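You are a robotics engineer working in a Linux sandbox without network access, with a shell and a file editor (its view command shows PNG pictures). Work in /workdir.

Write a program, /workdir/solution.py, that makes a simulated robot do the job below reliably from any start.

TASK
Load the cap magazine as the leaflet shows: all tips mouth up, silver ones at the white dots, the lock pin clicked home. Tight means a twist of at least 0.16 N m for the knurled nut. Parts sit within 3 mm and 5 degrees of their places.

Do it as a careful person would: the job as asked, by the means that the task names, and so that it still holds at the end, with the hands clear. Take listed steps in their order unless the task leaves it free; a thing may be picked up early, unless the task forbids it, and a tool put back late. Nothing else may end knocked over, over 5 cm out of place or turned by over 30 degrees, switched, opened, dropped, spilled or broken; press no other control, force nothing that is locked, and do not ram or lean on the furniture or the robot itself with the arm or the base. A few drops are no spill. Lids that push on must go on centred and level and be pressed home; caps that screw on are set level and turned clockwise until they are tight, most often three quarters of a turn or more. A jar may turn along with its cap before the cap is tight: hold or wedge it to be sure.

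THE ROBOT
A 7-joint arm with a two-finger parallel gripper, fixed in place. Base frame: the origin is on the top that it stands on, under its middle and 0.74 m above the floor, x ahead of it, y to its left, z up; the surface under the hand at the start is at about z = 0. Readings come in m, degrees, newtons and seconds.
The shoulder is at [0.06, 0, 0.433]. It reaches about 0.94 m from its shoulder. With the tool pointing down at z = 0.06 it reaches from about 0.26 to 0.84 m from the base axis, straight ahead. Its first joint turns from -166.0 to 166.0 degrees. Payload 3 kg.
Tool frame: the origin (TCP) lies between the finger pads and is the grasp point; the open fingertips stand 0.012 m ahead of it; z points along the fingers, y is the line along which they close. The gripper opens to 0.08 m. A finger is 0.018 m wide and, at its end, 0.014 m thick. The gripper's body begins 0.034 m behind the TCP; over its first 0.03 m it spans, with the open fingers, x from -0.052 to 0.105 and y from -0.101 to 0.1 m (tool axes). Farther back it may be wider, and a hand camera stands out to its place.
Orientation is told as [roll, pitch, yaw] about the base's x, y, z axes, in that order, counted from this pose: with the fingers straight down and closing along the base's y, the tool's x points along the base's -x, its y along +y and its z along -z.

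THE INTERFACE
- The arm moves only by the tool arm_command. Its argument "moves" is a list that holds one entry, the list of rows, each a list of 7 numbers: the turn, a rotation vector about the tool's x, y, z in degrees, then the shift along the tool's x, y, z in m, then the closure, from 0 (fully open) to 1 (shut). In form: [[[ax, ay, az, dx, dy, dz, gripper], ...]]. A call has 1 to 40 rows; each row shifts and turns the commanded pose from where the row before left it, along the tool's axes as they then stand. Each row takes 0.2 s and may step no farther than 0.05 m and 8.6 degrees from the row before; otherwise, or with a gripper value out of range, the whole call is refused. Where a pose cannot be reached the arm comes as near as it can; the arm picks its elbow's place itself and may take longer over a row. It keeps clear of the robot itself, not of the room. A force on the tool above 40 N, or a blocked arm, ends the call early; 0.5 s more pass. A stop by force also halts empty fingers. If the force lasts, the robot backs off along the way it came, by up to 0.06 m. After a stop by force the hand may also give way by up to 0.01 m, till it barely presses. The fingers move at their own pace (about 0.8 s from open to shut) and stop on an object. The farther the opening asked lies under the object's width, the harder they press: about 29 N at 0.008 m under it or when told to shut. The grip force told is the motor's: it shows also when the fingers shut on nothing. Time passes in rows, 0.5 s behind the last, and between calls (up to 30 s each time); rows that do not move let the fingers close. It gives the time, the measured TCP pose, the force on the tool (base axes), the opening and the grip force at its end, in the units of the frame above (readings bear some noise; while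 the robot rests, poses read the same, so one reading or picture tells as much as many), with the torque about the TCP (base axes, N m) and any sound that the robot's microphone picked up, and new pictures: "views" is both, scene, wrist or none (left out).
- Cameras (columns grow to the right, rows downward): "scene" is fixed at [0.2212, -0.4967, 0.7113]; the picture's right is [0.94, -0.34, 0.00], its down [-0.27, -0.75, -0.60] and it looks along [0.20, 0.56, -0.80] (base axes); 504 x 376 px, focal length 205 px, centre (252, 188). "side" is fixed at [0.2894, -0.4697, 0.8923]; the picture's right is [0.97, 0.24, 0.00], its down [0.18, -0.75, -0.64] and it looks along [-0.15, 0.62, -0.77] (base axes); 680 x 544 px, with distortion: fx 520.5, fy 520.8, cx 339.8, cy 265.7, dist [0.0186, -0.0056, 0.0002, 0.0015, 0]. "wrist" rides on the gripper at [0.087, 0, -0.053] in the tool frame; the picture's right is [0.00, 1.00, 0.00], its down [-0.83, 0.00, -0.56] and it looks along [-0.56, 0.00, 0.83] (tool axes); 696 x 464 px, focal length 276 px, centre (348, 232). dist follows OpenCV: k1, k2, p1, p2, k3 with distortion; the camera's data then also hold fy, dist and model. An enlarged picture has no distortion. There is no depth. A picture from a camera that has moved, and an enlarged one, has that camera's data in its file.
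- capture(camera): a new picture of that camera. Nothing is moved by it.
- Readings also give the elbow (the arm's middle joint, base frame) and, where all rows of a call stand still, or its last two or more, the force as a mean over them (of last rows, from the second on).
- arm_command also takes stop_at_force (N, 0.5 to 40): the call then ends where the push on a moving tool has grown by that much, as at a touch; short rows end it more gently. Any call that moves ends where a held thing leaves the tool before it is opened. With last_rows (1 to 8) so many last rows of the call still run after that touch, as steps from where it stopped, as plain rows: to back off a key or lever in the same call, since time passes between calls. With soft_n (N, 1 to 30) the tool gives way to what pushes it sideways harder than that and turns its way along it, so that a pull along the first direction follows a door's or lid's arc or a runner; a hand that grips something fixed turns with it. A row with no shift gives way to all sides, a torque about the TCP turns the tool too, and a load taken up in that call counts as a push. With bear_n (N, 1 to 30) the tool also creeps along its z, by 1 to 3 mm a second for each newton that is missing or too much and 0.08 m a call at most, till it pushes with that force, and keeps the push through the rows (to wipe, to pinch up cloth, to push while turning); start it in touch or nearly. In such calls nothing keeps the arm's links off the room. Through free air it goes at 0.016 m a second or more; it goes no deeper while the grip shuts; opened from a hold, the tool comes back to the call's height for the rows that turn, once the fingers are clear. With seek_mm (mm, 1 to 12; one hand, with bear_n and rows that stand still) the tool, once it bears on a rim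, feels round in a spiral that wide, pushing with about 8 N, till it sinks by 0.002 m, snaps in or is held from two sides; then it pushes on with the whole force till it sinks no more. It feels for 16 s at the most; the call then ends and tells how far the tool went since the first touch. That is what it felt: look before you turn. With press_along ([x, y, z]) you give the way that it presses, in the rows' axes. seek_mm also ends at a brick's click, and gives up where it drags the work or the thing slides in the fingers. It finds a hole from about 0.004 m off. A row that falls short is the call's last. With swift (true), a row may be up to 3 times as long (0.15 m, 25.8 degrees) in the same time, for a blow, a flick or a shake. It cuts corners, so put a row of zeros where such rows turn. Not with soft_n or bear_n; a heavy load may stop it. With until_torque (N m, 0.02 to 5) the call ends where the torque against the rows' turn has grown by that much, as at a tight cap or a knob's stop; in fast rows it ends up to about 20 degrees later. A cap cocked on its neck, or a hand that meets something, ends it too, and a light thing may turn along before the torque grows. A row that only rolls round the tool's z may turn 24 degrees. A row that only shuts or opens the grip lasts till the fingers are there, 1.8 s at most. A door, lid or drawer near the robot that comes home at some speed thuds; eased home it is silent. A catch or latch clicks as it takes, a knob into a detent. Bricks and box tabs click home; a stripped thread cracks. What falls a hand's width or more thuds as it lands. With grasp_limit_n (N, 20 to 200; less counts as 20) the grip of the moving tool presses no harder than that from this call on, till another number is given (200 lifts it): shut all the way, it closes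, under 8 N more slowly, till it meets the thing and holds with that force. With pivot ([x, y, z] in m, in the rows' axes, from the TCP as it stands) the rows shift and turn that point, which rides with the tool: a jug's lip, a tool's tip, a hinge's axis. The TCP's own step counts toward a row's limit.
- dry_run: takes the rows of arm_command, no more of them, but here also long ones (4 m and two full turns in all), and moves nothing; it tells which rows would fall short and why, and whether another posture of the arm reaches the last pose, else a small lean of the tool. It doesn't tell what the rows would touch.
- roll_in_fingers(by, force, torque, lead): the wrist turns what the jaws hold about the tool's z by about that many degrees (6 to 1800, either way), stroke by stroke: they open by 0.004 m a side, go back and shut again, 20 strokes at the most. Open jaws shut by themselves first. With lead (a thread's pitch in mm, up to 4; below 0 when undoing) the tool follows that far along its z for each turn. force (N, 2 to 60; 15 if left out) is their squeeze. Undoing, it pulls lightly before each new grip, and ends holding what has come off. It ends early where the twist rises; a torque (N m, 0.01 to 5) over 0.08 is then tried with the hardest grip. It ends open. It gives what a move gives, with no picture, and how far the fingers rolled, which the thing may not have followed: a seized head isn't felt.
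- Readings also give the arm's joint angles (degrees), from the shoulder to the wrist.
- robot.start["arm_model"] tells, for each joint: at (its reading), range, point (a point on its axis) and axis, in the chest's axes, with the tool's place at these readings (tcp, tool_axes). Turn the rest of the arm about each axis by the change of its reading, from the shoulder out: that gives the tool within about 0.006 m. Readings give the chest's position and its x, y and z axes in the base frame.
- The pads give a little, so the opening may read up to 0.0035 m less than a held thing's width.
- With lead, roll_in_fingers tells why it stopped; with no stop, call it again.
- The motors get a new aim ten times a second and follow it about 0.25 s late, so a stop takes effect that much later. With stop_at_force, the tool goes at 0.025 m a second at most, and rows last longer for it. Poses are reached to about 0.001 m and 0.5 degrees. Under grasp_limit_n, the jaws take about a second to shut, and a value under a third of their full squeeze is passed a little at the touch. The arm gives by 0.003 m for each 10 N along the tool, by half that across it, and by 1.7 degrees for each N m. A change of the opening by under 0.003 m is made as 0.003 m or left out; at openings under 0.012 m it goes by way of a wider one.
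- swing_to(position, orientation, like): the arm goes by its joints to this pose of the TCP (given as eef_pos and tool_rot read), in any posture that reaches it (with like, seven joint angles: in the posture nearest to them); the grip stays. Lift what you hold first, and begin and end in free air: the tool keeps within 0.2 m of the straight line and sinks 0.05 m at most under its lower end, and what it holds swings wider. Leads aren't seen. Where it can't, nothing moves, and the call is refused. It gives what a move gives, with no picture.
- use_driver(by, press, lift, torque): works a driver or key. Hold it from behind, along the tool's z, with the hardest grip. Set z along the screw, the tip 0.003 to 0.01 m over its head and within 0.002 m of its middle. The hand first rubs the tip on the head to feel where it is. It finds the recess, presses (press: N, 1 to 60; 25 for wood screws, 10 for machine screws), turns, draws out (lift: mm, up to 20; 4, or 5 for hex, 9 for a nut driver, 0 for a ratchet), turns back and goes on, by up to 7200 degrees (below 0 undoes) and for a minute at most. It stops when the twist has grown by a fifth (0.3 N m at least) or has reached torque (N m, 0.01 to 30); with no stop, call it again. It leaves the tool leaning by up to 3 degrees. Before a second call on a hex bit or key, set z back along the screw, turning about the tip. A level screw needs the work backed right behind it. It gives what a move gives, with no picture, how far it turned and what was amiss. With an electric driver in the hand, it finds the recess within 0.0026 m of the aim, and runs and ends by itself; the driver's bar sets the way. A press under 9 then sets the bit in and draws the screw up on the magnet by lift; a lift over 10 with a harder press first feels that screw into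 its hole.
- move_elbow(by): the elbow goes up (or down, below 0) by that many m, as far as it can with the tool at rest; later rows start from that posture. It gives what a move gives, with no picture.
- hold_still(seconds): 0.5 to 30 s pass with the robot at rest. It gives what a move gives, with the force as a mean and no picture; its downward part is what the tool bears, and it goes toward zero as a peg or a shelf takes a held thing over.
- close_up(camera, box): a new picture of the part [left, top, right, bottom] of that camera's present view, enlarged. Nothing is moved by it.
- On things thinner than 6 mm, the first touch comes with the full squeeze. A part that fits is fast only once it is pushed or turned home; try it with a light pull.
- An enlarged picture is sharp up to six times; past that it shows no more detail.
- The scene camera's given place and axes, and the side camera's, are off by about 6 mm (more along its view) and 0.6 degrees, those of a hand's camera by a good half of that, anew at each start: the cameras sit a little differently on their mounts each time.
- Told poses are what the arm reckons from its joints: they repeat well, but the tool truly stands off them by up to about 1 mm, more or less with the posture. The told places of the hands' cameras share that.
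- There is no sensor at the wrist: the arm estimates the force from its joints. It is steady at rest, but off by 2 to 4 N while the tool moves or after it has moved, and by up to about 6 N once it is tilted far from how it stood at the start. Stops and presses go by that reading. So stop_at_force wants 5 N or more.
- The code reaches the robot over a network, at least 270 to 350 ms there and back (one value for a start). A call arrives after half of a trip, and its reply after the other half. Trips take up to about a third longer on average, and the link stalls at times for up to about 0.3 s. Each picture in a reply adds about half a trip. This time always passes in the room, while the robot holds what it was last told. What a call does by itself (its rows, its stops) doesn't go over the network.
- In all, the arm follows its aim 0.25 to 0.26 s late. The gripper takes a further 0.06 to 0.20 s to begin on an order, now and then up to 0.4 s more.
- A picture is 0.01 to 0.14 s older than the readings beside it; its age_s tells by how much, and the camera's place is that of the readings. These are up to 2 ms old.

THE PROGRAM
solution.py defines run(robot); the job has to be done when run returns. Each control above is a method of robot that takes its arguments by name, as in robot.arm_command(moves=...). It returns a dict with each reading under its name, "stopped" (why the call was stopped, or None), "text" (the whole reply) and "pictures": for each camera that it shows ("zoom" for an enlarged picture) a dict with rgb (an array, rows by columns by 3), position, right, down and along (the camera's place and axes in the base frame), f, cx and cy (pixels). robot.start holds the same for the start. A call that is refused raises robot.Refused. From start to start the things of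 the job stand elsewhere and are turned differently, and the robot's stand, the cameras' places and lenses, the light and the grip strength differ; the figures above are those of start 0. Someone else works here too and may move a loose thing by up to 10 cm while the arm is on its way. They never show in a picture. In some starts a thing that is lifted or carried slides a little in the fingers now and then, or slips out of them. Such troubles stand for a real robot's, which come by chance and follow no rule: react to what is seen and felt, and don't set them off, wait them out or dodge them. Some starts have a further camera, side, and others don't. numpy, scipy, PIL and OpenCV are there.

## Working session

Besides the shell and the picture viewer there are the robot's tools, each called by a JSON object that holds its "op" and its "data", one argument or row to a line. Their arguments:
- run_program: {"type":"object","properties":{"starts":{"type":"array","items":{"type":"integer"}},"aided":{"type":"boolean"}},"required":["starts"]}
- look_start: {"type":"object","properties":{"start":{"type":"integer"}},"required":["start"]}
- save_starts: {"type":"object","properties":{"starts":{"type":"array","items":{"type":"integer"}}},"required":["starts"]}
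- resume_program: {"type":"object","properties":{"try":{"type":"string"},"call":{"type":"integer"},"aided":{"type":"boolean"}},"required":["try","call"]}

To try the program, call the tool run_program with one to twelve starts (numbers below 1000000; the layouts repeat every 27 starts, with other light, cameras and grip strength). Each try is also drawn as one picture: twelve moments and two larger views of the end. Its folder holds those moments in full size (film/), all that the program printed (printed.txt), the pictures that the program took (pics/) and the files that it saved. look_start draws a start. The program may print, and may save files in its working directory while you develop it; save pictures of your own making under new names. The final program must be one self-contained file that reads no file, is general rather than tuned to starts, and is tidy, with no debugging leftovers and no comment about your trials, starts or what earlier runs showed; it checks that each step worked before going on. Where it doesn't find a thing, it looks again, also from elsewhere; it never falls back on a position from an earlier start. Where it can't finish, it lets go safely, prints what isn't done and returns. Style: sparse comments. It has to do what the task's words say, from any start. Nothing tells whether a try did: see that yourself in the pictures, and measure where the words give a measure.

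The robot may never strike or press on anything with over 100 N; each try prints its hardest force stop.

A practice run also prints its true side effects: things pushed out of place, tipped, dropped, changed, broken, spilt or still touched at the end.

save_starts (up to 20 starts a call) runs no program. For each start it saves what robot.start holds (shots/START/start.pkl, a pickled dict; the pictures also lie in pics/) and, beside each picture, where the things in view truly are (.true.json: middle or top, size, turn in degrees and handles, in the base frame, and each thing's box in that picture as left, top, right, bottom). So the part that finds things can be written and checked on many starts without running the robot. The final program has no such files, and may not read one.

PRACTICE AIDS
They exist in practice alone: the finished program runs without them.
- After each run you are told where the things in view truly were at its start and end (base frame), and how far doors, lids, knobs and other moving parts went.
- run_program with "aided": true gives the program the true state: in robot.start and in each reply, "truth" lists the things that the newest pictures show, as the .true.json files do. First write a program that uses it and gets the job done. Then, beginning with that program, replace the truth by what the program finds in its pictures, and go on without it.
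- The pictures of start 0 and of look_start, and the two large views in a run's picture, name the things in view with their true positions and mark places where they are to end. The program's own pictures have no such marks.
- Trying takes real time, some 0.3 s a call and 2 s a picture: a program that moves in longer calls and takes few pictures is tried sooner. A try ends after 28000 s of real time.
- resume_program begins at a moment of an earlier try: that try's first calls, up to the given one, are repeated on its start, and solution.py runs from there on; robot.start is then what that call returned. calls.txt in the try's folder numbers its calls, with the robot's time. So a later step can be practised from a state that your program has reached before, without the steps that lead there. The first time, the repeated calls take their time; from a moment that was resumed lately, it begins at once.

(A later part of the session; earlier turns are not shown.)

```bash
cd /workdir && cat src/g_sight.py
```

```text
# ---------------------------------------------------------------- finding things

SURE = 0.48
OFFSET_SPREAD = np.array([0.004, 0.004, 0.006, 0.006, 0.006, 0.006])
LEAFLET_FACE = np.array([[0.21, 0, 0], [0, 0.1565, 0.265]])
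ALL_WAYS = np.vstack([turn(2, np.linspace(0, 360, round(1 + 19 * np.sin(np.radians(pitch))), endpoint=False)) @ turn(1, pitch)
                      for pitch in range(0, 181, 18)])


def end_on(held):
    """1 if the camera looks along a held thing's axis, 0 if it looks across it."""
    return abs(unit(PAD - CAMERA_AT) @ held.R[:, 2])


class Sight:
    def __init__(self, arm, room):
        self.arm, self.room, self.camera = arm, room, Camera(arm.robot.start['pictures']['wrist'])

    def picture(self, p=None, radius=None):
        """A new picture, enlarged to that radius round p if one is given."""
        arm, camera = self.arm, self.camera
        if p is None:
            return Picture(arm.robot.capture(camera='wrist')['pictures']['wrist'], camera, arm.gap)
        d = ((p - arm.p) @ arm.R - camera.at) @ camera.axes - camera.offset[:3]
        focal = camera.f / max(d[2], 0.02)
        half = camera.size / 2 * np.clip(2 * radius * focal / camera.size[1], 1 / 6, 1)
        middle = np.clip(d[:2] * focal + camera.size / 2, half, camera.size - half)
        box = [int(round(x)) for x in (*middle - half, *middle + half)]
        return Picture(arm.robot.close_up(camera='wrist', box=box)['pictures']['zoom'], camera, arm.gap)

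    def fit(self, picture, kind, around, reach, axes=UPRIGHT, height=0.0, play=180):
        """The best pose near a place, with the origin at that height and these axes turned about the vertical: (quality, thing)."""
        step = np.clip(max(kind.radius / 12, reach / 12), 0.001, 0.004)
        period = kind.period if abs(axes[2, 2]) > 0.99 else 360
        span, pace = min(period / 2, play), min(np.degrees(1.4 * step / kind.extent), 8)
        turns = turn(2, np.arange(-(span // pace), span // pace + 1) * pace) @ axes
        centres = grid(at_height(around, height + (axes @ kind.middle)[2]), reach, step)
        _, p, R = match(picture, kind.shape, centres, turns, step, kind.middle)
        freedom = PLANAR if period else SLIDING
        _, p, R = refine([picture], kind.shape, p, R, freedom, (1.3 * step, 0.7 * step))
        if kind is WHEEL and span > 18:
            _, p, R = match(picture, kind.shape, p[None], R @ turn(2, POCKETS - 18), 0.001)
        quality, p, R = refine([picture], kind.shape, p, R, freedom, (0.001, 0.0007))
        return quality, Thing(kind, p, R)

    def tint(self, picture, thing):
        """Its middling brightness, its warmth where it is warmest and its middling greenness."""
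        mask = np.zeros(picture.rgb.shape[:2], np.uint8)
        body = thing.solids[0].corners
        picture.paint(mask, 0.8 * body + 0.2 * body.mean(0), 1)
        shown = mask * picture.clear > 0
        return np.diag(np.percentile(picture.colours[shown], (50, 75, 50), 0)) if shown.any() else np.full(3, np.nan)

    def metal(self, picture, tip):
        """Silver looks warmer near the drum, whose orange it mirrors."""
        limit = np.interp(apart(tip.p, self.room.drum.p), (0.06, 0.13), (1.1, 0.78))
        return COPPER if self.tint(picture, tip)[1] > limit else SILVER

    def named(self, picture, thing):
        """Whether its colour suits its kind; a tip gets the kind of its metal."""
        bright, warm, green = self.tint(picture, thing)
        if thing.kind.shape is TIP:
            thing.kind = self.metal(picture, thing)
            return green > -0.35 if thing.kind is COPPER else bright > -0.9
        if thing.kind is PIN:
            return warm > 0.75 and green < -0.3
        return warm < 0.75 and (bright > -0.4 if thing.kind is COVER else bright < 0)

    def find_drum(self, picture):
        cell = 0.003
        g = np.arange(-0.6, 0.6, cell)
        places = at_height(picture.eye, 0.032) + np.stack([*np.meshgrid(g, g), np.zeros((len(g), len(g)))], -1)
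        warm = picture.sample((picture.colours[..., 1] > 0.75).astype(np.float32), picture.project(places))
        r = length(np.stack(np.meshgrid(*[np.arange(-32, 33) * cell] * 2), -1))
        inside, outside = r < 0.064, (r > 0.08) & (r < 0.096)
        score = cv2.filter2D(warm, -1, inside / inside.sum() - outside / outside.sum())
        for _ in range(3):
            spot = places.reshape(-1, 3)[score.argmax()]
            quality, drum = self.fit(self.picture(spot, 0.14), DRUM, spot, 0.018)
            if quality > 0.42:
                return drum
            score[apart(places, spot) < 0.06] = -1
        return None

    def find_wall(self, picture):
        """The wall stands along the table's edge behind the drum."""
        normals = heading(self.room.drum.yaw + 90 + np.arange(-15, 15.1, 0.5))
        depth = picture.ground(picture.table.astype(float), 0.0) @ normals.T
        edge = np.percentile(depth, 99.5, 0)
        inside = ((picture.table > 4) & (picture.table < picture.size - 4)).all(1)
        k = ((abs(depth[inside] - edge) < 0.005).sum(0) - 2 * abs(np.arange(len(normals)) - 30)).argmax()
        return slab(1, 2, 0, 2, (edge[k] + 1, 0)).placed(0 * UP, turn(2, bearing(normals[k])))

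    def find_leaflet(self, picture):
        """The pose at which its face covers paper, and has the table round it: (score, thing)."""
        bright, warm, _ = np.moveaxis(picture.colours, 2, 0)
        paper = np.where((bright > 0) & (warm > 0.3), 1.0, np.where(picture.odd, -0.2, -1.0))
        rim = [(x, 0) for x in np.linspace(-1, 1, 15)] + [(x, y) for x in (-1, 1) for y in np.linspace(0.05, 1, 10)]
        inward = np.array([(-x * (abs(x) == 1) / 0.21, (y == 0) / 0.308) for x, y in rim])
        drum = self.room.drum
        best = (-1, drum.p + 0.2 * drum.R[:, 1], drum.yaw)
        for reach, step, span, pace in ((0.4, 0.012, 48, 4), (0.018, 0.003, 5, 1)):
            field = cv2.GaussianBlur((paper * picture.clear).astype(np.float32), (0, 0), 0.4 * step * picture.scale(drum.p))
            places, found = grid(best[1], reach, step), []
            for yaw in best[2] + np.arange(-span, span + 1, pace):
                inner, outer = (picture.sample(field, picture.project(
                    places[:, None] + (rim + side * (0.003 + 0.7 * step) * inward) @ LEAFLET_FACE @ turn(2, yaw).T)) for side in (1, -1))
                score = np.minimum(inner, -outer).clip(0).mean(1) + 0.3 * inner.mean(1)
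                found.append((score.max(), places[score.argmax()], yaw))
            best = max(found, key=lambda f: f[0])
        return best[0], Thing(LEAFLET, best[1], turn(2, best[2]))

    def calibrate(self, views):
        """Fits the camera's offset and the drum's pose to views (picture, tool p, tool R); gives how many served."""
        drum, camera = self.room.drum, self.camera
        camera.at = np.mean([(picture.told_at - p) @ R for picture, p, R in views], 0)
        camera.axes = Rotation.from_matrix([R.T @ picture.told_axes for picture, _, R in views]).mean().as_matrix()
        marks = np.vstack([0.066 * heading(np.arange(0, 360, 60)) + 0.032 * UP, [POST_AT, 0, 0.05]])

        def misses(x):
            camera.offset = x[:6] * OFFSET_SPREAD
            drum.p, drum.R = start + x[6:8] @ (0.03 * np.eye(3)[:2]), turn(2, yaw + 4 * x[8])
            return np.concatenate([(picture.project(drum.p + marks @ drum.R.T) - uv).ravel() / picture.scale(drum.p) / spread
                                   for picture, uv, spread in sightings] + [x])

        start, yaw, x = drum.p, drum.yaw, np.zeros(9)
        for search in (0.02, 0.004):
            sightings = []
            for picture, _, _ in views:
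                p, R = max((match(picture, DRUM.shape, grid(drum.p + dz * UP, search, 0.002), [drum.R], 0.002)
                            for dz in np.linspace(-0.6, 0.6, 7) * search), key=lambda found: found[0])[1:]
                quality, p, R = refine([picture], DRUM.shape, p, R, ANY_WAY, (0.004, 0.003, 0.002, 0.001, 0.0007))
                if quality > 0.5:
                    sightings.append((picture, picture.project(p + marks @ R.T), 0.0004 + 0.002 * length(picture.eye - p)))
            x = least_squares(misses, x, loss='soft_l1', f_scale=2).x
            misses(x)
        return len(sightings)

    def scan(self):
        """Adds the things on the table that are in view and not yet known."""
        picture, room = self.picture(), self.room
        unknown = cv2.fillConvexPoly(np.zeros_like(picture.odd), cv2.convexHull(picture.table), 1) & (picture.clear > 0)
        unknown = cv2.erode(unknown, np.ones((7, 7), np.uint8)) & picture.odd
        for outline in cv2.findContours(unknown, cv2.RETR_LIST, cv2.CHAIN_APPROX_SIMPLE)[0]:
            if cv2.contourArea(outline) < np.pi * (0.013 * picture.f / picture.eye[2]) ** 2:
                cv2.drawContours(unknown, [outline], 0, 1, -1)

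        def explain(solids, margin):
            mask = np.zeros_like(unknown)
            for s in solids:
                picture.paint(mask, s.corners, 1)
            unknown[cv2.dilate(mask, cv2.getStructuringElement(cv2.MORPH_ELLIPSE, (2 * margin + 1,) * 2)) > 0] = 0

        explain(STAND + [s for t in room.fixed for s in t.solids], 4)
        explain([s for t in room.loose if t.kind is not CLUTTER for s in t.solids], 3)
        cell = 0.0015
        g = np.arange(-0.45, 0.45, cell)
        places = at_height(picture.eye, 0.012) + np.stack([*np.meshgrid(g, g), np.zeros((len(g), len(g)))], -1)
        pixels = picture.project(places)
        near = (apart(places, picture.eye) < 0.9 * picture.eye[2]) & (apart(places, SHOULDER) < 0.95)
        for block in room.all(LONG_BLOCK, SQUARE_BLOCK):
            self.scan_block(block)
        for _ in range(45):
            depth = cv2.distanceTransform(picture.sample(unknown, pixels) * near, cv2.DIST_L2, 5) * cell
            spot, radius = places.reshape(-1, 3)[depth.argmax()], depth.max()
            if radius < 0.0035:
                break
            thing = self.identify(spot, radius)
            if thing:
                self.add(thing)
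                explain(thing.solids + (self.scan_block(thing) if thing.kind.name in HOLES else []), 3)
            elif 0.006 < radius < 0.03 and clearance(spot[None, None], room.solids(), beneath=False)[0] > 0.015:
                room.loose.append(Thing(CLUTTER, at_height(spot, 0), UPRIGHT))
            explain([column(0.8 * radius if thing else 1.3 * radius, 0.011, 0.013, spot)], 1)

    def knows(self, thing):
        marks = np.array([thing.kind.middle, MOUTH_AT * UP])
        return any(length(place_points(marks, t.p, t.R) - place_points(marks, thing.p, thing.R)).min() < 0.012
                   for t in self.room.loose + self.room.fixed if t.kind.shape is thing.kind.shape)

    def add(self, thing):
        """Enters a thing unless it is known already; what was only roughly known there gives way to it."""
        room, leaflet = self.room, self.room.seated(LEAFLET)
        if self.knows(thing):
            return
        room.loose = [t for t in room.loose if t.kind is not CLUTTER or apart(t.p, thing.middle) > thing.kind.extent + 0.012]
        room.loose.append(thing)
        if leaflet:
            x, y, _ = (thing.middle - leaflet.p) @ leaflet.R
            if abs(x) < 0.2 and abs(y) < 0.011:
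                leaflet.p = leaflet.p + (y + 0.011) * leaflet.R[:, 1]

    def identify(self, spot, radius):
        """The thing on the table that makes a patch of that radius, or None."""
        picture = self.picture(spot, 1.8 * radius + 0.025)
        kinds = [k for k in (WHEEL, SILVER, COVER, NUT, PIN, *BLOCKS)
                 if (0.012 if k is COVER else 0.4 * k.radius) < radius < 1.6 * k.radius + 0.005
                 and (k.shape is TIP or not any(t.kind is k for t in self.room.loose + self.room.fixed))]
        found = []
        for kind in kinds:
            reach = 0.012 + 0.4 * abs(kind.radius - radius) + 0.02 * (kind is LONG_BLOCK)
            for rest in kind.rests:
                quality, thing = self.fit(picture, kind, spot, reach, *rest)
                if quality > SURE and self.named(picture, thing):
                    found.append((quality + 2 * min(kind.extent, 0.07) + 0.1 * (rest is kind.rests[0]), thing))
        return max(found, key=lambda f: f[0])[1] if found else None

    def locate(self, pictures, kind, around, reach):
        """A thing that may lie any way and on anything, from pictures taken from several sides; None if there is none."""
        room = self.room
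        solids = [s for t in room.fixed + room.loose if t.kind not in (CLUTTER, LEAFLET) for s in t.solids
                  if s.distance(at_height(around, s.high[2])[None])[0] < reach]
        top = max([0] + [s.high[2] for s in solids])
        step, turns = 0.002, ALL_WAYS
        if kind.period:
            _, level = max((self.fit(pictures[0], kind, around, reach, UPRIGHT, z) for z in np.arange(0, top + 0.02, 0.012)),
                           key=lambda f: f[0])
            step, turns, solids = 0.003, np.vstack([leans(7, 14, 21) @ turn(2, yaw) @ level.R for yaw in (-3, 0, 3)]), []
            around, reach = level.middle, 0.015
        places = np.vstack([grid(at_height(around, z), reach, step) for z in np.arange(0.004, top + 0.028, step)])
        places = places[clearance(places[:, None], solids) > 0.002]
        scores, axes = match_in_space(pictures, kind, places, turns, step)
        found = []
        for _ in range(4):
            k = scores.argmax()
            near, starts = length(places - places[k]) < 0.007, [(places[k], axes[k])]
            if not kind.period:
                second, crosswise = match_in_space(pictures, kind, places[near], turns[abs(turns[:, :, 2] @ axes[k][:, 2]) < 0.8], step)
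                starts.append((places[near][second.argmax()], crosswise[second.argmax()]))
                starts += [(middle, R @ turn(1, 180)) for middle, R in starts]
            for middle, R in starts:
                _, p, R = refine(pictures, kind.shape, middle - R @ kind.middle, R, ANY_WAY, (1.6 * step, step, 0.0015, 0.001))
                quality = np.mean([refine([picture], kind.shape, p, R, SLIDING, (0.001, 0.0007))[0] for picture in pictures])
                thing, lowest = Thing(kind, p, R), p[2] + (kind.corners @ R[2]).min()
                possible = lowest > -0.004 and clearance(thing.middle[None, None], solids)[0] > 0.005 - 0.008 * abs(R[2, 2])
                fresh = not self.knows(thing) and room.misses_at(thing.middle, 0.006) < 2
                if quality > 0.55 and possible and fresh and self.named(pictures[0], thing):
                    found.append((quality, thing))
            scores[near] = -1
        return self.rested(pictures[0], max(found, key=lambda f: f[0])[1]) if found else None

    def rested(self, picture, thing):
        """The thing measured anew as lying flat on the top under it, if it nearly does."""
        floor, axis = self.room.floor(thing.middle, thing.middle[2] + 0.001), thing.R[:, 2]
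        for axes, height in thing.kind.rests:
            flat = swivel(axis, UP if axes is UPRIGHT else axis * [1, 1, 0])
            if rotation_between(flat, UPRIGHT) < (2.5 if thing.kind.period else 7) and abs(thing.p[2] - floor - height) < 0.004:
                return self.fit(picture, thing.kind, thing.middle, 0.004, flat @ thing.R, floor + height, 4)[1]
        return thing

    def scan_block(self, block):
        """Adds the tips that stand in a block and gives their solids."""
        if apart(block.p, self.arm.p + self.arm.R @ CAMERA_AT) > 0.3:
            return []
        picture, solids = self.picture(block.middle, 0.075), []
        for hole in HOLES[block.kind.name]:
            tip = self.tip_at(picture, block.p + block.R @ np.array([*hole, 4]) / 1000)
            if tip:
                self.add(tip)
                solids += tip.solids
        return solids

    def tip_at(self, picture, p):
        """The tip that stands in a dark hole at p, if there is one; its rim is brighter than what lies round it."""
        quality, tip = self.fit(picture, SUNK_TIP, p, 0.003, UPRIGHT, p[2])
        circles = tip.p + MOUTH_AT * UP + np.multiply.outer([0.007, 0.0095], heading(np.arange(0, 360, 10)))
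        rim, around = np.median(picture.sample(picture.colours, picture.project(circles)), 1)
        if quality > SURE and rim[0] > around[0] - 0.2 and rim[1] < 2:
            return Thing(self.metal(picture, tip), tip.p, tip.R)
        return None

    def confirm(self, thing):
        """The thing as it is seen from close by, or None if it is not about there."""
        picture = self.picture(thing.middle, thing.kind.extent + 0.016)
        quality, seen = self.fit(picture, thing.kind, thing.middle, 0.009, thing.R, thing.p[2], 12)
        sure = quality > (0.4 if thing.kind is NUT else SURE)
        return seen if sure and self.named(picture, seen) and seen.kind is thing.kind else None

    def seated(self, goal):
        """The thing that is seen at its goal in the magazine, or None."""
        if goal.kind is NUT:
            return None if self.nut_height(goal.p) is None else goal
        picture = self.picture(goal.middle, goal.kind.extent + 0.016)
        if goal.kind.shape is TIP:
            return self.tip_at(picture, goal.p)
        kind = SUNK_PIN if goal.kind is PIN else goal.kind
        _, seen = self.fit(picture, kind, goal.middle, 0.004, goal.R, goal.p[2], 12)
        quality, p, _ = refine([picture], kind.shape, seen.p, seen.R, LEVEL if kind.period else SHIFTING, (0.0015, 0.001, 0.0007))
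        return Thing(goal.kind, at_height(seen.p, goal.p[2]), seen.R) if quality > 0.55 and length(p - goal.p) < 0.004 else None

    def nut_height(self, seat):
        """How far the nut stands above its seat on the stud, or None if it is not there."""
        picture = self.picture(seat + 0.014 * UP, 0.04)
        _, p, R = match(picture, NUT.shape, seat + np.outer(np.arange(-0.003, 0.014, 0.0005), UP), [UPRIGHT], 0.001)
        quality, p, R = refine([picture], NUT.shape, p, R, SHIFTING * [0.1, 0.1, 1, 0, 0, 0], (0.0015, 0.001, 0.0007))
        there = p[2] > seat[2] - 0.008 and quality > (0.35 if self.named(picture, Thing(NUT, p, R)) else 0.55)
        return p[2] - seat[2] if there else None

    def drift(self, thing):
        """How far a part of the magazine appears from its place in this posture; notes how it has turned in its play."""
        kind = thing.kind
        picture = self.picture(thing.middle, kind.extent + 0.01)
        _, seen = self.fit(picture, kind, thing.middle, 0.004, self.room.drum.R, thing.p[2], 0 if kind is DRUM else 12)
        quality, p, R = refine([picture], kind.shape, seen.p, seen.R, LEVEL, (0.002, 0.0015, 0.001, 0.0007))
        if quality < SURE or apart(p, thing.p) > 0.003 or length(p - thing.p) > 0.006:
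            return 0 * UP
        if kind is not DRUM:
            thing.R = R
        return np.clip(p - thing.p, -0.0015, 0.0015)

    def hold(self, held):
        """How a thing sits in the fingers now (in the tool's axes), or None if it can't be made out."""
        kind, arm = held.kind, self.arm
        picture = self.picture(arm.p + arm.R @ held.middle, 1.3 * kind.extent + 0.012)
        expected = held.moved(picture.tool_p, picture.tool_R)
        x, y, z = picture.tool_R.T
        ray = picture.tool_R @ unit(PAD - CAMERA_AT)
        freedom = ANY_WAY if kind.period else np.array([[*0.002 * z, 0, 0, 0], [*0.00015 * ray, 0, 0, 0], [*0.0003 * y, 0, 0, 0],
                                                        [0, 0, 0, *0.03 * y]])
        pivot = (PAD - held.p) @ held.R
        pitches = np.arange(-10, 11) * 1.5 if kind.period else np.arange(-10, 11) * 4 if end_on(held) < 0.9 else [0]
        turns = [spin(np.radians(pitch) * y) @ expected.R @ turn(2, yaw)
                 for pitch in pitches for yaw in ((-6, -3, 0, 3, 6) if kind.period else (0,))]
        places = grid(picture.tool_p + picture.tool_R @ PAD, 0.011, 0.001, np.array([x * bool(kind.period), z]))
        found = []
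        for bonus, (p, R) in ((0.04, (expected.p, expected.R)), (0, match(picture, kind.shape, places, turns, 0.0012, pivot)[1:])):
            quality, p, R = refine([picture], kind.shape, p, R, freedom, (0.002, 0.0012, 0.0008, 0.0006))
            found.append((quality + bonus, Thing(kind, p, R)))
        quality, seen = max(found, key=lambda f: f[0])
        return seen.seen_from(picture.tool_p, picture.tool_R) if quality > 0.4 else None
```

```bash
cd /workdir && cat src/a_geometry.py src/b_robot.py src/c_arm.py
```

```text
"""Loads the cap magazine: wheel, silver tips, copper tips, cover, nut, lock pin."""
import contextlib
import heapq
import itertools
import re
from functools import cached_property

import cv2
import numpy as np
from scipy.optimize import least_squares
from scipy.spatial.transform import Rotation

UP = np.array([0.0, 0.0, 1.0])
DOWNWARD = np.diag([-1.0, 1.0, -1.0])


class Trouble(Exception):
    """A step did not work out."""


class Unavailable(Trouble):
    """No part of the kind that is needed is known where the hand can get it."""


class Again(Trouble):
    """A step has to be planned anew; nothing has been lost from sight."""


class OutOfReach(Again):
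    """The arm can't take a pose."""


# ---------------------------------------------------------------- geometry

def turn(axis, degrees):
    a = np.radians(np.asarray(degrees, float))
    i, j = (axis + 1) % 3, (axis + 2) % 3
    M = np.zeros(a.shape + (3, 3))
    M[..., axis, axis] = 1
    M[..., i, i] = M[..., j, j] = np.cos(a)
    M[..., j, i] = np.sin(a)
    M[..., i, j] = -np.sin(a)
    return M


def spin(vector):
    return Rotation.from_rotvec(vector).as_matrix()


def attitude(yaw, tilt=0.0):
    """Tool axes; a positive tilt lifts the camera's side."""
    return turn(2, yaw) @ turn(1, tilt) @ DOWNWARD


def heading(degrees):
    a = np.radians(degrees)
    return np.stack([np.cos(a), np.sin(a), 0 * a], -1)


def bearing(v):
    return np.degrees(np.arctan2(v[..., 1], v[..., 0]))


def wrap(degrees, period=360):
    return (degrees + period / 2) % period - period / 2


def length(v):
    return np.linalg.norm(v, axis=-1)


def unit(v):
    return v / np.maximum(length(v), 1e-12)[..., None]


def apart(a, b):
    return length(np.asarray(a)[..., :2] - np.asarray(b)[..., :2])


def at_height(p, z):
    return np.array([p[0], p[1], z])


def angle_between(a, b):
    return np.degrees(np.arccos(np.clip((unit(a) * unit(b)).sum(-1), -1, 1)))


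def rotation_between(A, B):
    return np.degrees(np.arccos(np.clip(((A * B).sum((-1, -2)) - 1) / 2, -1, 1)))


def swivel(a, b):
    """The least rotation that takes direction a to direction b."""
    return spin(unit(np.cross(a, b)) * np.radians(angle_between(a, b)))


def leans(*angles):
    """No turn, and leans by these angles to eight sides."""
    return spin([0 * UP] + [np.radians(a) * h for a in angles for h in heading(np.arange(0, 360, 45))])


class Solid:
    """A convex obstacle, given by its outward planes and its corners."""

    def __init__(self, normals, corners):
        self.normals, self.corners = unit(np.array(normals, np.float32)), np.array(corners, float)
        self.offsets = (self.normals @ self.corners.T).max(1).astype(np.float32)
        self.low, self.high = self.corners.min(0), self.corners.max(0)

    def distance(self, P):
        return (self.normals @ P.T - self.offsets[:, None]).max(0)

    def placed(self, p, R):
        return Solid(self.normals @ R.T, p + self.corners @ R.T)


def prism(outline, normals, bottom, top):
    return Solid([*normals, UP, -UP], [at_height(c, z) for c in outline for z in (bottom, top)])


def column(r, bottom, top, at=(0, 0)):
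    around = heading(np.arange(0, 360, 22.5))
    return prism(at_height(at, 0) + r * around, around, bottom, top)


def slab(x, y, bottom, top, at=(0, 0)):
    outline = [(at[0] + i * x, at[1] + j * y) for i in (-1, 1) for j in (-1, 1)]
    return prism(outline, heading(np.arange(0, 360, 90.0)), bottom, top)


def clearance(P, solids, radii=0.0, cap=0.04, beneath=True):
    """The least distance of each of n sets of points or balls (n x k x 3) from the solids, or from those not beneath it."""
    out, Q = np.full(len(P), cap), np.ascontiguousarray(np.moveaxis(P, 2, 0), np.float32)
    low, high = Q.min(2) - cap - np.max(radii), Q.max(2) + cap + np.max(radii)
    if not beneath:
        low[2] += cap - 0.0005
    bounds = np.reshape([(s.low, s.high) for s in solids], (-1, 2, 3, 1))
    near = ((low < bounds[:, 1]) & (high > bounds[:, 0])).all(1)
    for k in np.nonzero(near.any(1))[0]:
        d = solids[k].distance(Q[:, near[k]].reshape(3, -1).T).reshape(-1, P.shape[1]) - radii
        out[near[k]] = np.minimum(out[near[k]], d.min(1))
    return out


# ---------------------------------------------------------------- the robot's shape and kinematics

SHOULDER = np.array([0.06, 0.0, 0.433])
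UPPER_ARM, FOREARM = np.array([0.0825, 0, 0.316]), np.array([-0.0825, 0, 0.384])
WRIST_TO_TOOL = np.array([-0.088, 0, 0.207])
LIMITS = np.array([[-164, 164], [-99, 99], [-164, 164], [6, 174], [-164, 164], [-33, 179], [-209, 119]], float)
FULL_GAP = 0.08
PAD = np.array([0, 0, 0.0036])
CAMERA_AT = np.array([0.0868, 0, -0.0534])
CAMERA_AXES = np.array([[0, -0.8268, -0.5625], [1, 0, 0], [0, -0.5625, 0.8268]])

# Balls (x, y, z, r in mm) on each link, from the shoulder to the hand.
LINK_BALLS = [np.array(balls) / 1000 for balls in (
    [(0, -75, 0, 58), (0, -35, -60, 60)],
    [(0, 75, 0, 58), (0, 35, 60, 60), (0, 0, 120, 58), (0, 0, 180, 58)],
    [(-82, 0, -80, 60), (-40, 35, -35, 58), (0, 60, 0, 55)],
    [(0, -60, 0, 55), (-40, -35, 40, 58), (-82, 0, 90, 58)],
    [(0, 0, -230, 58), (0, 40, -180, 50), (0, 80, -130, 34), (0, 90, -80, 36), (0, 80, -5, 53), (0, 30, 0, 50)],
    [(0, -5, 0, 50), (-45, 0, 0, 50), (-88, 0, -35, 50), (-88, 0, 15, 48)],
    [(0, 0, -135, 48), (0, -70, -125, 28), (0, 78, -108, 26), (0, -75, -68, 36), (0, 75, -68, 36),
     (93, 0, -65, 26), (-40, 0, -64, 26)])]
BALL_RADII = np.concatenate([b[:, 3] for b in LINK_BALLS])
BALL_LINK = np.concatenate([[i] * len(b) for i, b in enumerate(LINK_BALLS)])
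BALL_PAIRS = np.nonzero((BALL_LINK[None] - BALL_LINK[:, None] >= 3)
                        | ((BALL_LINK[None] == 6) & (BALL_LINK[:, None] == 4)))
OUTER_BALLS = (BALL_LINK >= 2) & (np.arange(len(BALL_LINK)) < len(BALL_LINK) - 4)
STAND = [slab(0.175, 0.175, 0.068, 0.101, (-0.028, 0.044)), column(0.112, 0, 0.07), column(0.076, 0.1, 0.24, SHOULDER),
         slab(0.092, 0.085, 0.1, 0.24, (-0.005, 0)), column(0.06, 0.24, 0.49, SHOULDER), column(0.04, 0.1, 1.5, (-0.17, 0.175))]
TABLE = slab(2, 2, -0.1, 0)
LEVERS = np.array([0.6, 0.65, 0.5, 0.5, 0.25, 0.25, 0.12]) * np.pi / 180


def shell(lo, hi, step):
    """Points on the faces of a box given in mm."""
    axes = [np.linspace(a, b, int(np.ceil((b - a) / step)) + 1) for a, b in zip(lo, hi)]
    P = np.stack(np.meshgrid(*axes), -1).reshape(-1, 3)
    return P[((P == lo) | (P == hi)).any(1)] / 1000


FINGER = np.vstack([shell((-9, 0, -5), (9, 14, 9.5), 7.5), shell((-6.5, 0, 12), (6.5, 14, 12.3), 14),
                    shell((-10, 11, -15), (10, 20, -14), 10), shell((-11, 12, -34), (11, 26, -22), 14)])
FINGER_OUTLINES = [shell((-10, -0.5, -6), (10, 15, 13), 30),
                   np.vstack([shell((-10, 3, -6), (10, 15, -5), 30), shell((-12, 10, -36), (12, 27, -20), 30)])]
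CAMERA_BODY = shell((-17, -14, -26), (17, 14, 1), 14) @ CAMERA_AXES.T + CAMERA_AT
HAND = np.vstack([shell((-20, -101, -42), (20, 101, -34), 11), shell((-24, -101, -106), (24, 101, -56), 26),
                  shell((-53, -18, -84), (-30, 18, -45), 13), shell((30, -8, -92), (75, 8, -68), 16), CAMERA_BODY])


def finger_points(gap):
    finger = FINGER + [0, gap / 2, 0]
    return np.vstack([finger, finger * [1, -1, 1]])


def place_points(points, p, R):
    return p[..., None, :] + points @ np.swapaxes(R, -1, -2)


def chain(q):
    """The place and axes of each link for joint readings q."""
    R1 = turn(2, q[..., 0])
    R2 = R1 @ turn(1, q[..., 1])
    R3 = R2 @ turn(2, q[..., 2])
    R4 = R3 @ turn(1, q[..., 3])
    R5 = R4 @ turn(2, q[..., 4])
    R6 = R5 @ turn(1, q[..., 5])
    elbow = SHOULDER + R3 @ UPPER_ARM
    wrist = elbow + R4 @ FOREARM
    shoulder = np.broadcast_to(SHOULDER, elbow.shape)
    return [(shoulder, R1), (shoulder, R2), (elbow, R3), (elbow, R4), (wrist, R5), (wrist, R6),
            (wrist + R6 @ WRIST_TO_TOOL, R6 @ turn(2, q[..., 6]))]


def postures(p, R, q7=np.arange(-203.0, 116.0, 3.0)):
    """The elbow-up postures that put the tool at this pose, one for each feasible last-joint angle."""
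    R6 = R @ turn(2, -q7)
    d = p - R6 @ WRIST_TO_TOOL - SHOULDER
    a, b = length(UPPER_ARM), length(FOREARM)
    found = []
    with np.errstate(invalid='ignore'):
        q4 = np.degrees(np.arccos((length(d) ** 2 - a * a - b * b) / (2 * a * b))) + angle_between(UPPER_ARM, FOREARM)
        v4 = turn(1, -q4) @ UPPER_ARM + FOREARM
        v6 = np.einsum('nij,ni->nj', R6, d)
        roll = np.degrees(np.arcsin(-v6[:, 1] / v4[:, 0]))
        for q5 in (roll, wrap(180 - roll)):
            q6 = wrap(np.degrees(np.arctan2(v4[:, 0] * np.cos(np.radians(q5)), v4[:, 2])
                                 - np.arctan2(v6[:, 0], v6[:, 2])))
            R3 = R6 @ turn(1, -q6) @ turn(2, -q5) @ turn(1, -q4)
            for s in (1, -1):
                found.append(np.stack([bearing(s * R3[:, :, 2]), s * np.degrees(np.arccos(R3[:, 2, 2])),
                                       bearing(s * R3[:, 2] * [-1, 1, 0]), q4, q5, q6, q7], 1))
    q = np.vstack(found)
    return q[(joint_room(q) > 2) & (abs(q[:, 2]) < 110) & (q[:, 3] > 30)]


def joint_room(q):
    return np.minimum(q - LIMITS[:, 0], LIMITS[:, 1] - q).min(-1)


def arm_clearance(q, solids):
    """How far each posture keeps from the arm itself and from the solids."""
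    balls = np.concatenate([place_points(b[:, :3], *link) for b, link in zip(LINK_BALLS, chain(q))], 1)
    i, j = BALL_PAIRS
    own = (length(balls[:, i] - balls[:, j]) - BALL_RADII[i] - BALL_RADII[j]).min(1)
    return own, clearance(balls[:, OUTER_BALLS], solids, BALL_RADII[OUTER_BALLS])


def best_posture(p, R, solids, near, keep=0.07):
    """The easiest clear posture for a tool pose and its cost, or (None, inf)."""
    q = postures(p, R)
    if not len(q):
        return None, np.inf
    own, room = arm_clearance(q, solids)
    room = np.minimum(own + 0.005, room)
    cost = (0.12 * abs(q[:, 2]) + 0.06 * abs(q[:, 4]) + keep * length(q - near)
            + 1.5 * np.maximum(18 - joint_room(q), 0) + 0.8 * np.maximum(55 - q[:, 3], 0) + 600 * (0.04 - room))
    cost[room < 0.004] = np.inf
    k = cost.argmin()
    return (q[k], cost[k]) if np.isfinite(cost[k]) else (None, np.inf)


def route(start, goal, points, solids, rng):
    """Postures from start to goal, joined by straight joint moves that keep the arm and the tool's points clear."""
    def state(q):
        p, R = chain(q)[-1]
        own, room = arm_clearance(q, solids)
        return p, own, np.minimum(room, clearance(place_points(points, p, R), solids))

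    ends, own_at_ends, room_at_ends = state(np.array([start, goal]))

    def clear(q):
        p, own, room = state(q)
        need = (room_at_ends - 0.002 + 0.15 * length(p[:, None] - ends)).min(1)
        return (room > np.minimum(need, 0.02)) & (own > min(0, own_at_ends.min()) - 0.001)

    def passable(a, b):
        q = np.linspace(a, b, int(abs(b - a) @ LEVERS / 0.012) + 3)[1:-1]
        return clear(q[len(q) % 5 // 2::5]).all() and clear(q).all()

    if passable(start, goal):
        return [goal]
    vias = [best_posture(p + h * UP, R, solids, q, 0.5)[0]
            for q in (start, goal) for p, R in [chain(q)[-1]] for h in (0.04, 0.1, 0.18, 0.3)]
    scattered = (start + rng.uniform(-0.1, 1.1, (400, 1)) * (goal - start) + [0, -8, 0, -12, 0, 0, 0]
                 + rng.normal(size=(400, 7)) * rng.uniform(0.2, 1, (400, 1)) * [25, 20, 20, 25, 30, 25, 40])
    vias = np.vstack([q for q in vias if q is not None] + [scattered[joint_room(scattered) > 3]])
    nodes = np.vstack([start, goal, vias[clear(vias)][:90]])
    cost = length((nodes[:, None] - nodes) * LEVERS) + 0.15
    queue, came_from = [(0, 0, 0, 0)], {}
    for _ in range(2500):
        if not queue:
            break
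        _, spent, node, parent = heapq.heappop(queue)
        if node in came_from or (node and not passable(nodes[parent], nodes[node])):
            continue
        came_from[node] = parent
        if node == 1:
            way = [1]
            while came_from[way[-1]]:
                way.append(came_from[way[-1]])
            return list(nodes[way[::-1]])
        for k in range(1, len(nodes)):
            if k not in came_from:
                heapq.heappush(queue, (spent + cost[node, k] + 1.3 * cost[k, 1] * (k != 1), spent + cost[node, k], k, node))
    raise OutOfReach('no clear way for the arm')


# ---------------------------------------------------------------- moving

THREAD_PITCH = 1.25
TIGHT = 0.24


class Arm:
    """Keeps the readings and the commanded pose (aim, axes), from which all rows are counted."""

    def __init__(self, robot):
        self.robot, self.clicked = robot, False
        self.take(robot.start)
        self.aim, self.axes = self.p, self.R
        self.closure = float(np.clip(1 - self.gap / FULL_GAP, 0, 1))

    def take(self, reply):
        self.p = np.array(reply['eef_pos'], float)
        self.R = Rotation.from_euler('xyz', reply['tool_rot'], degrees=True).as_matrix() @ DOWNWARD
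        self.q = np.array(reply['joint angles'], float)
        self.gap, self.twist = reply['finger_gap'], reply['wrist_torque'][2]
        self.stopped = reply['stopped']
        self.text = reply['text']
        for sound in re.findall(r'\b(snap|click|pop)\b', self.text):
            self.clicked = sound != 'pop'

    def rows(self, way, step):
        poses, rows = [(self.aim, self.axes)], []
        for goal, axes in way:
            p, R = poses[-1]
            vector = Rotation.from_matrix(R.T @ axes).as_rotvec()
            n = int(max(1, np.ceil(length(goal - p) / step), np.ceil(np.degrees(length(vector)) / 6)))
            for i in range(1, n + 1):
                shift = poses[-1][1].T @ (goal - p) / n
                rows.append([*np.degrees(vector / n).tolist(), *shift.tolist(), self.closure])
                poses.append((p + (goal - p) * i / n, R @ spin(vector * i / n)))
        return poses, rows

    def follow(self, way, step=0.012, **options):
        """Straight moves through poses; False if the arm was stopped."""
        poses, rows = self.rows(way, step)
        for first in range(0, len(rows), 40):
            self.take(self.robot.arm_command(moves=[rows[first:first + 40]], **options))
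            if self.stopped:
                row = re.search(r'row (\d+)', self.stopped)
                k = min(first + (int(row[1]) if row else 1), len(rows))
                (start, _), (end, self.axes) = poses[k - 1], poses[k]
                self.aim = start + unit(end - start) * ((self.p - start) @ unit(end - start))
                if 'measured' in self.stopped or length(self.aim - self.p) > 0.003 or rotation_between(self.axes, self.R) > 1.5:
                    self.aim, self.axes = self.p, self.R
                return False
        self.aim, self.axes = poses[-1]
        return True

    def move(self, p, R=None, step=0.012, **options):
        return self.follow([(p, self.axes if R is None else R)], step, **options)

    def feel(self, p, force=7):
        """Moves on to p, slowly at the last, until it touches something; True if it got there."""
        for _ in range(4):
            before, way = self.p, p - self.aim
            stops = [(p - left * unit(way), self.axes) for left in (0.004, 0.003, 0.002, 0.001) if left < length(way)]
            if self.follow([*stops, (p, self.axes)], 0.004, stop_at_force=force):
                return length(self.p - p) < 0.008
            if length(self.p - before) < 0.001:
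                break
        return False

    def seek(self, force, width):
        """Bears down and feels round for a hole."""
        self.take(self.robot.arm_command(moves=[[[0] * 6 + [self.closure]] * 3], bear_n=force, seek_mm=width,
                                         press_along=(self.R.T @ -UP).tolist()))
        self.aim, self.axes = self.p, self.R

    def roll(self, degrees):
        """Turns what is between the fingers along a thread, stroke by stroke; True if it ran against the twist."""
        self.take(self.robot.roll_in_fingers(by=degrees, force=20, torque=0.32, lead=np.copysign(THREAD_PITCH, degrees).item()))
        self.aim, self.axes, self.closure = self.p, self.R, float(np.clip(1 - self.gap / FULL_GAP, 0, 1))
        return 'torque asked' in self.text

    def holds_twist(self):
        """Turns the grip clockwise by steps. The twist is read as what opening takes away, which leaves out the joints' friction."""
        gap = self.gap
        if self.q[6] > 50:
            self.move(self.aim, self.axes @ turn(2, -65))
        for _ in range(7):
            self.set_gap(0)
            self.move(self.aim, self.axes @ turn(2, 8))
            self.rest()
            loaded = self.twist
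            self.set_gap(gap)
            self.rest()
            if loaded - self.twist > TIGHT:
                return True
        return False

    def reaches(self, way):
        return 'would fall short' not in self.robot.dry_run(moves=[self.rows(way, 0.02)[1]])['text']

    def settle(self, p, R):
        """Takes out the small errors that friction leaves."""
        self.move(p, R)
        for _ in range(3):
            self.rest()
            if apart(p, self.p) < 0.0003 and rotation_between(R, self.R) < 0.4:
                break
            self.move(self.aim + p - self.p, R @ self.R.T @ self.axes)

    def swing(self, q, splits=2):
        """A straight joint move, in parts if it is long or refused."""
        start = self.q
        if abs(q - start).max() < 100:
            p, R = chain(q)[-1]
            angles = Rotation.from_matrix(R @ DOWNWARD).as_euler('xyz', degrees=True)
            try:
                self.take(self.robot.swing_to(position=p.tolist(), orientation=angles.tolist(), like=q.tolist()))
                self.aim, self.axes = (self.p, self.R) if self.stopped else (p, R)
                return not self.stopped
            except self.robot.Refused:
                if not splits:
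                    return self.follow(list(zip(*chain(np.linspace(start, q, 7)[1:])[-1])), 0.03) and length(self.p - p) < 0.01
                splits -= 1
        return self.swing((start + q) / 2, splits) and self.swing(q, splits)

    def set_gap(self, gap):
        closure = float(np.clip(1 - gap / FULL_GAP, 0, 1))
        if closure != self.closure:
            self.closure = closure
            if not self.move(self.aim):
                self.move(self.aim)

    def rest(self):
        self.take(self.robot.hold_still(seconds=0.5))
```

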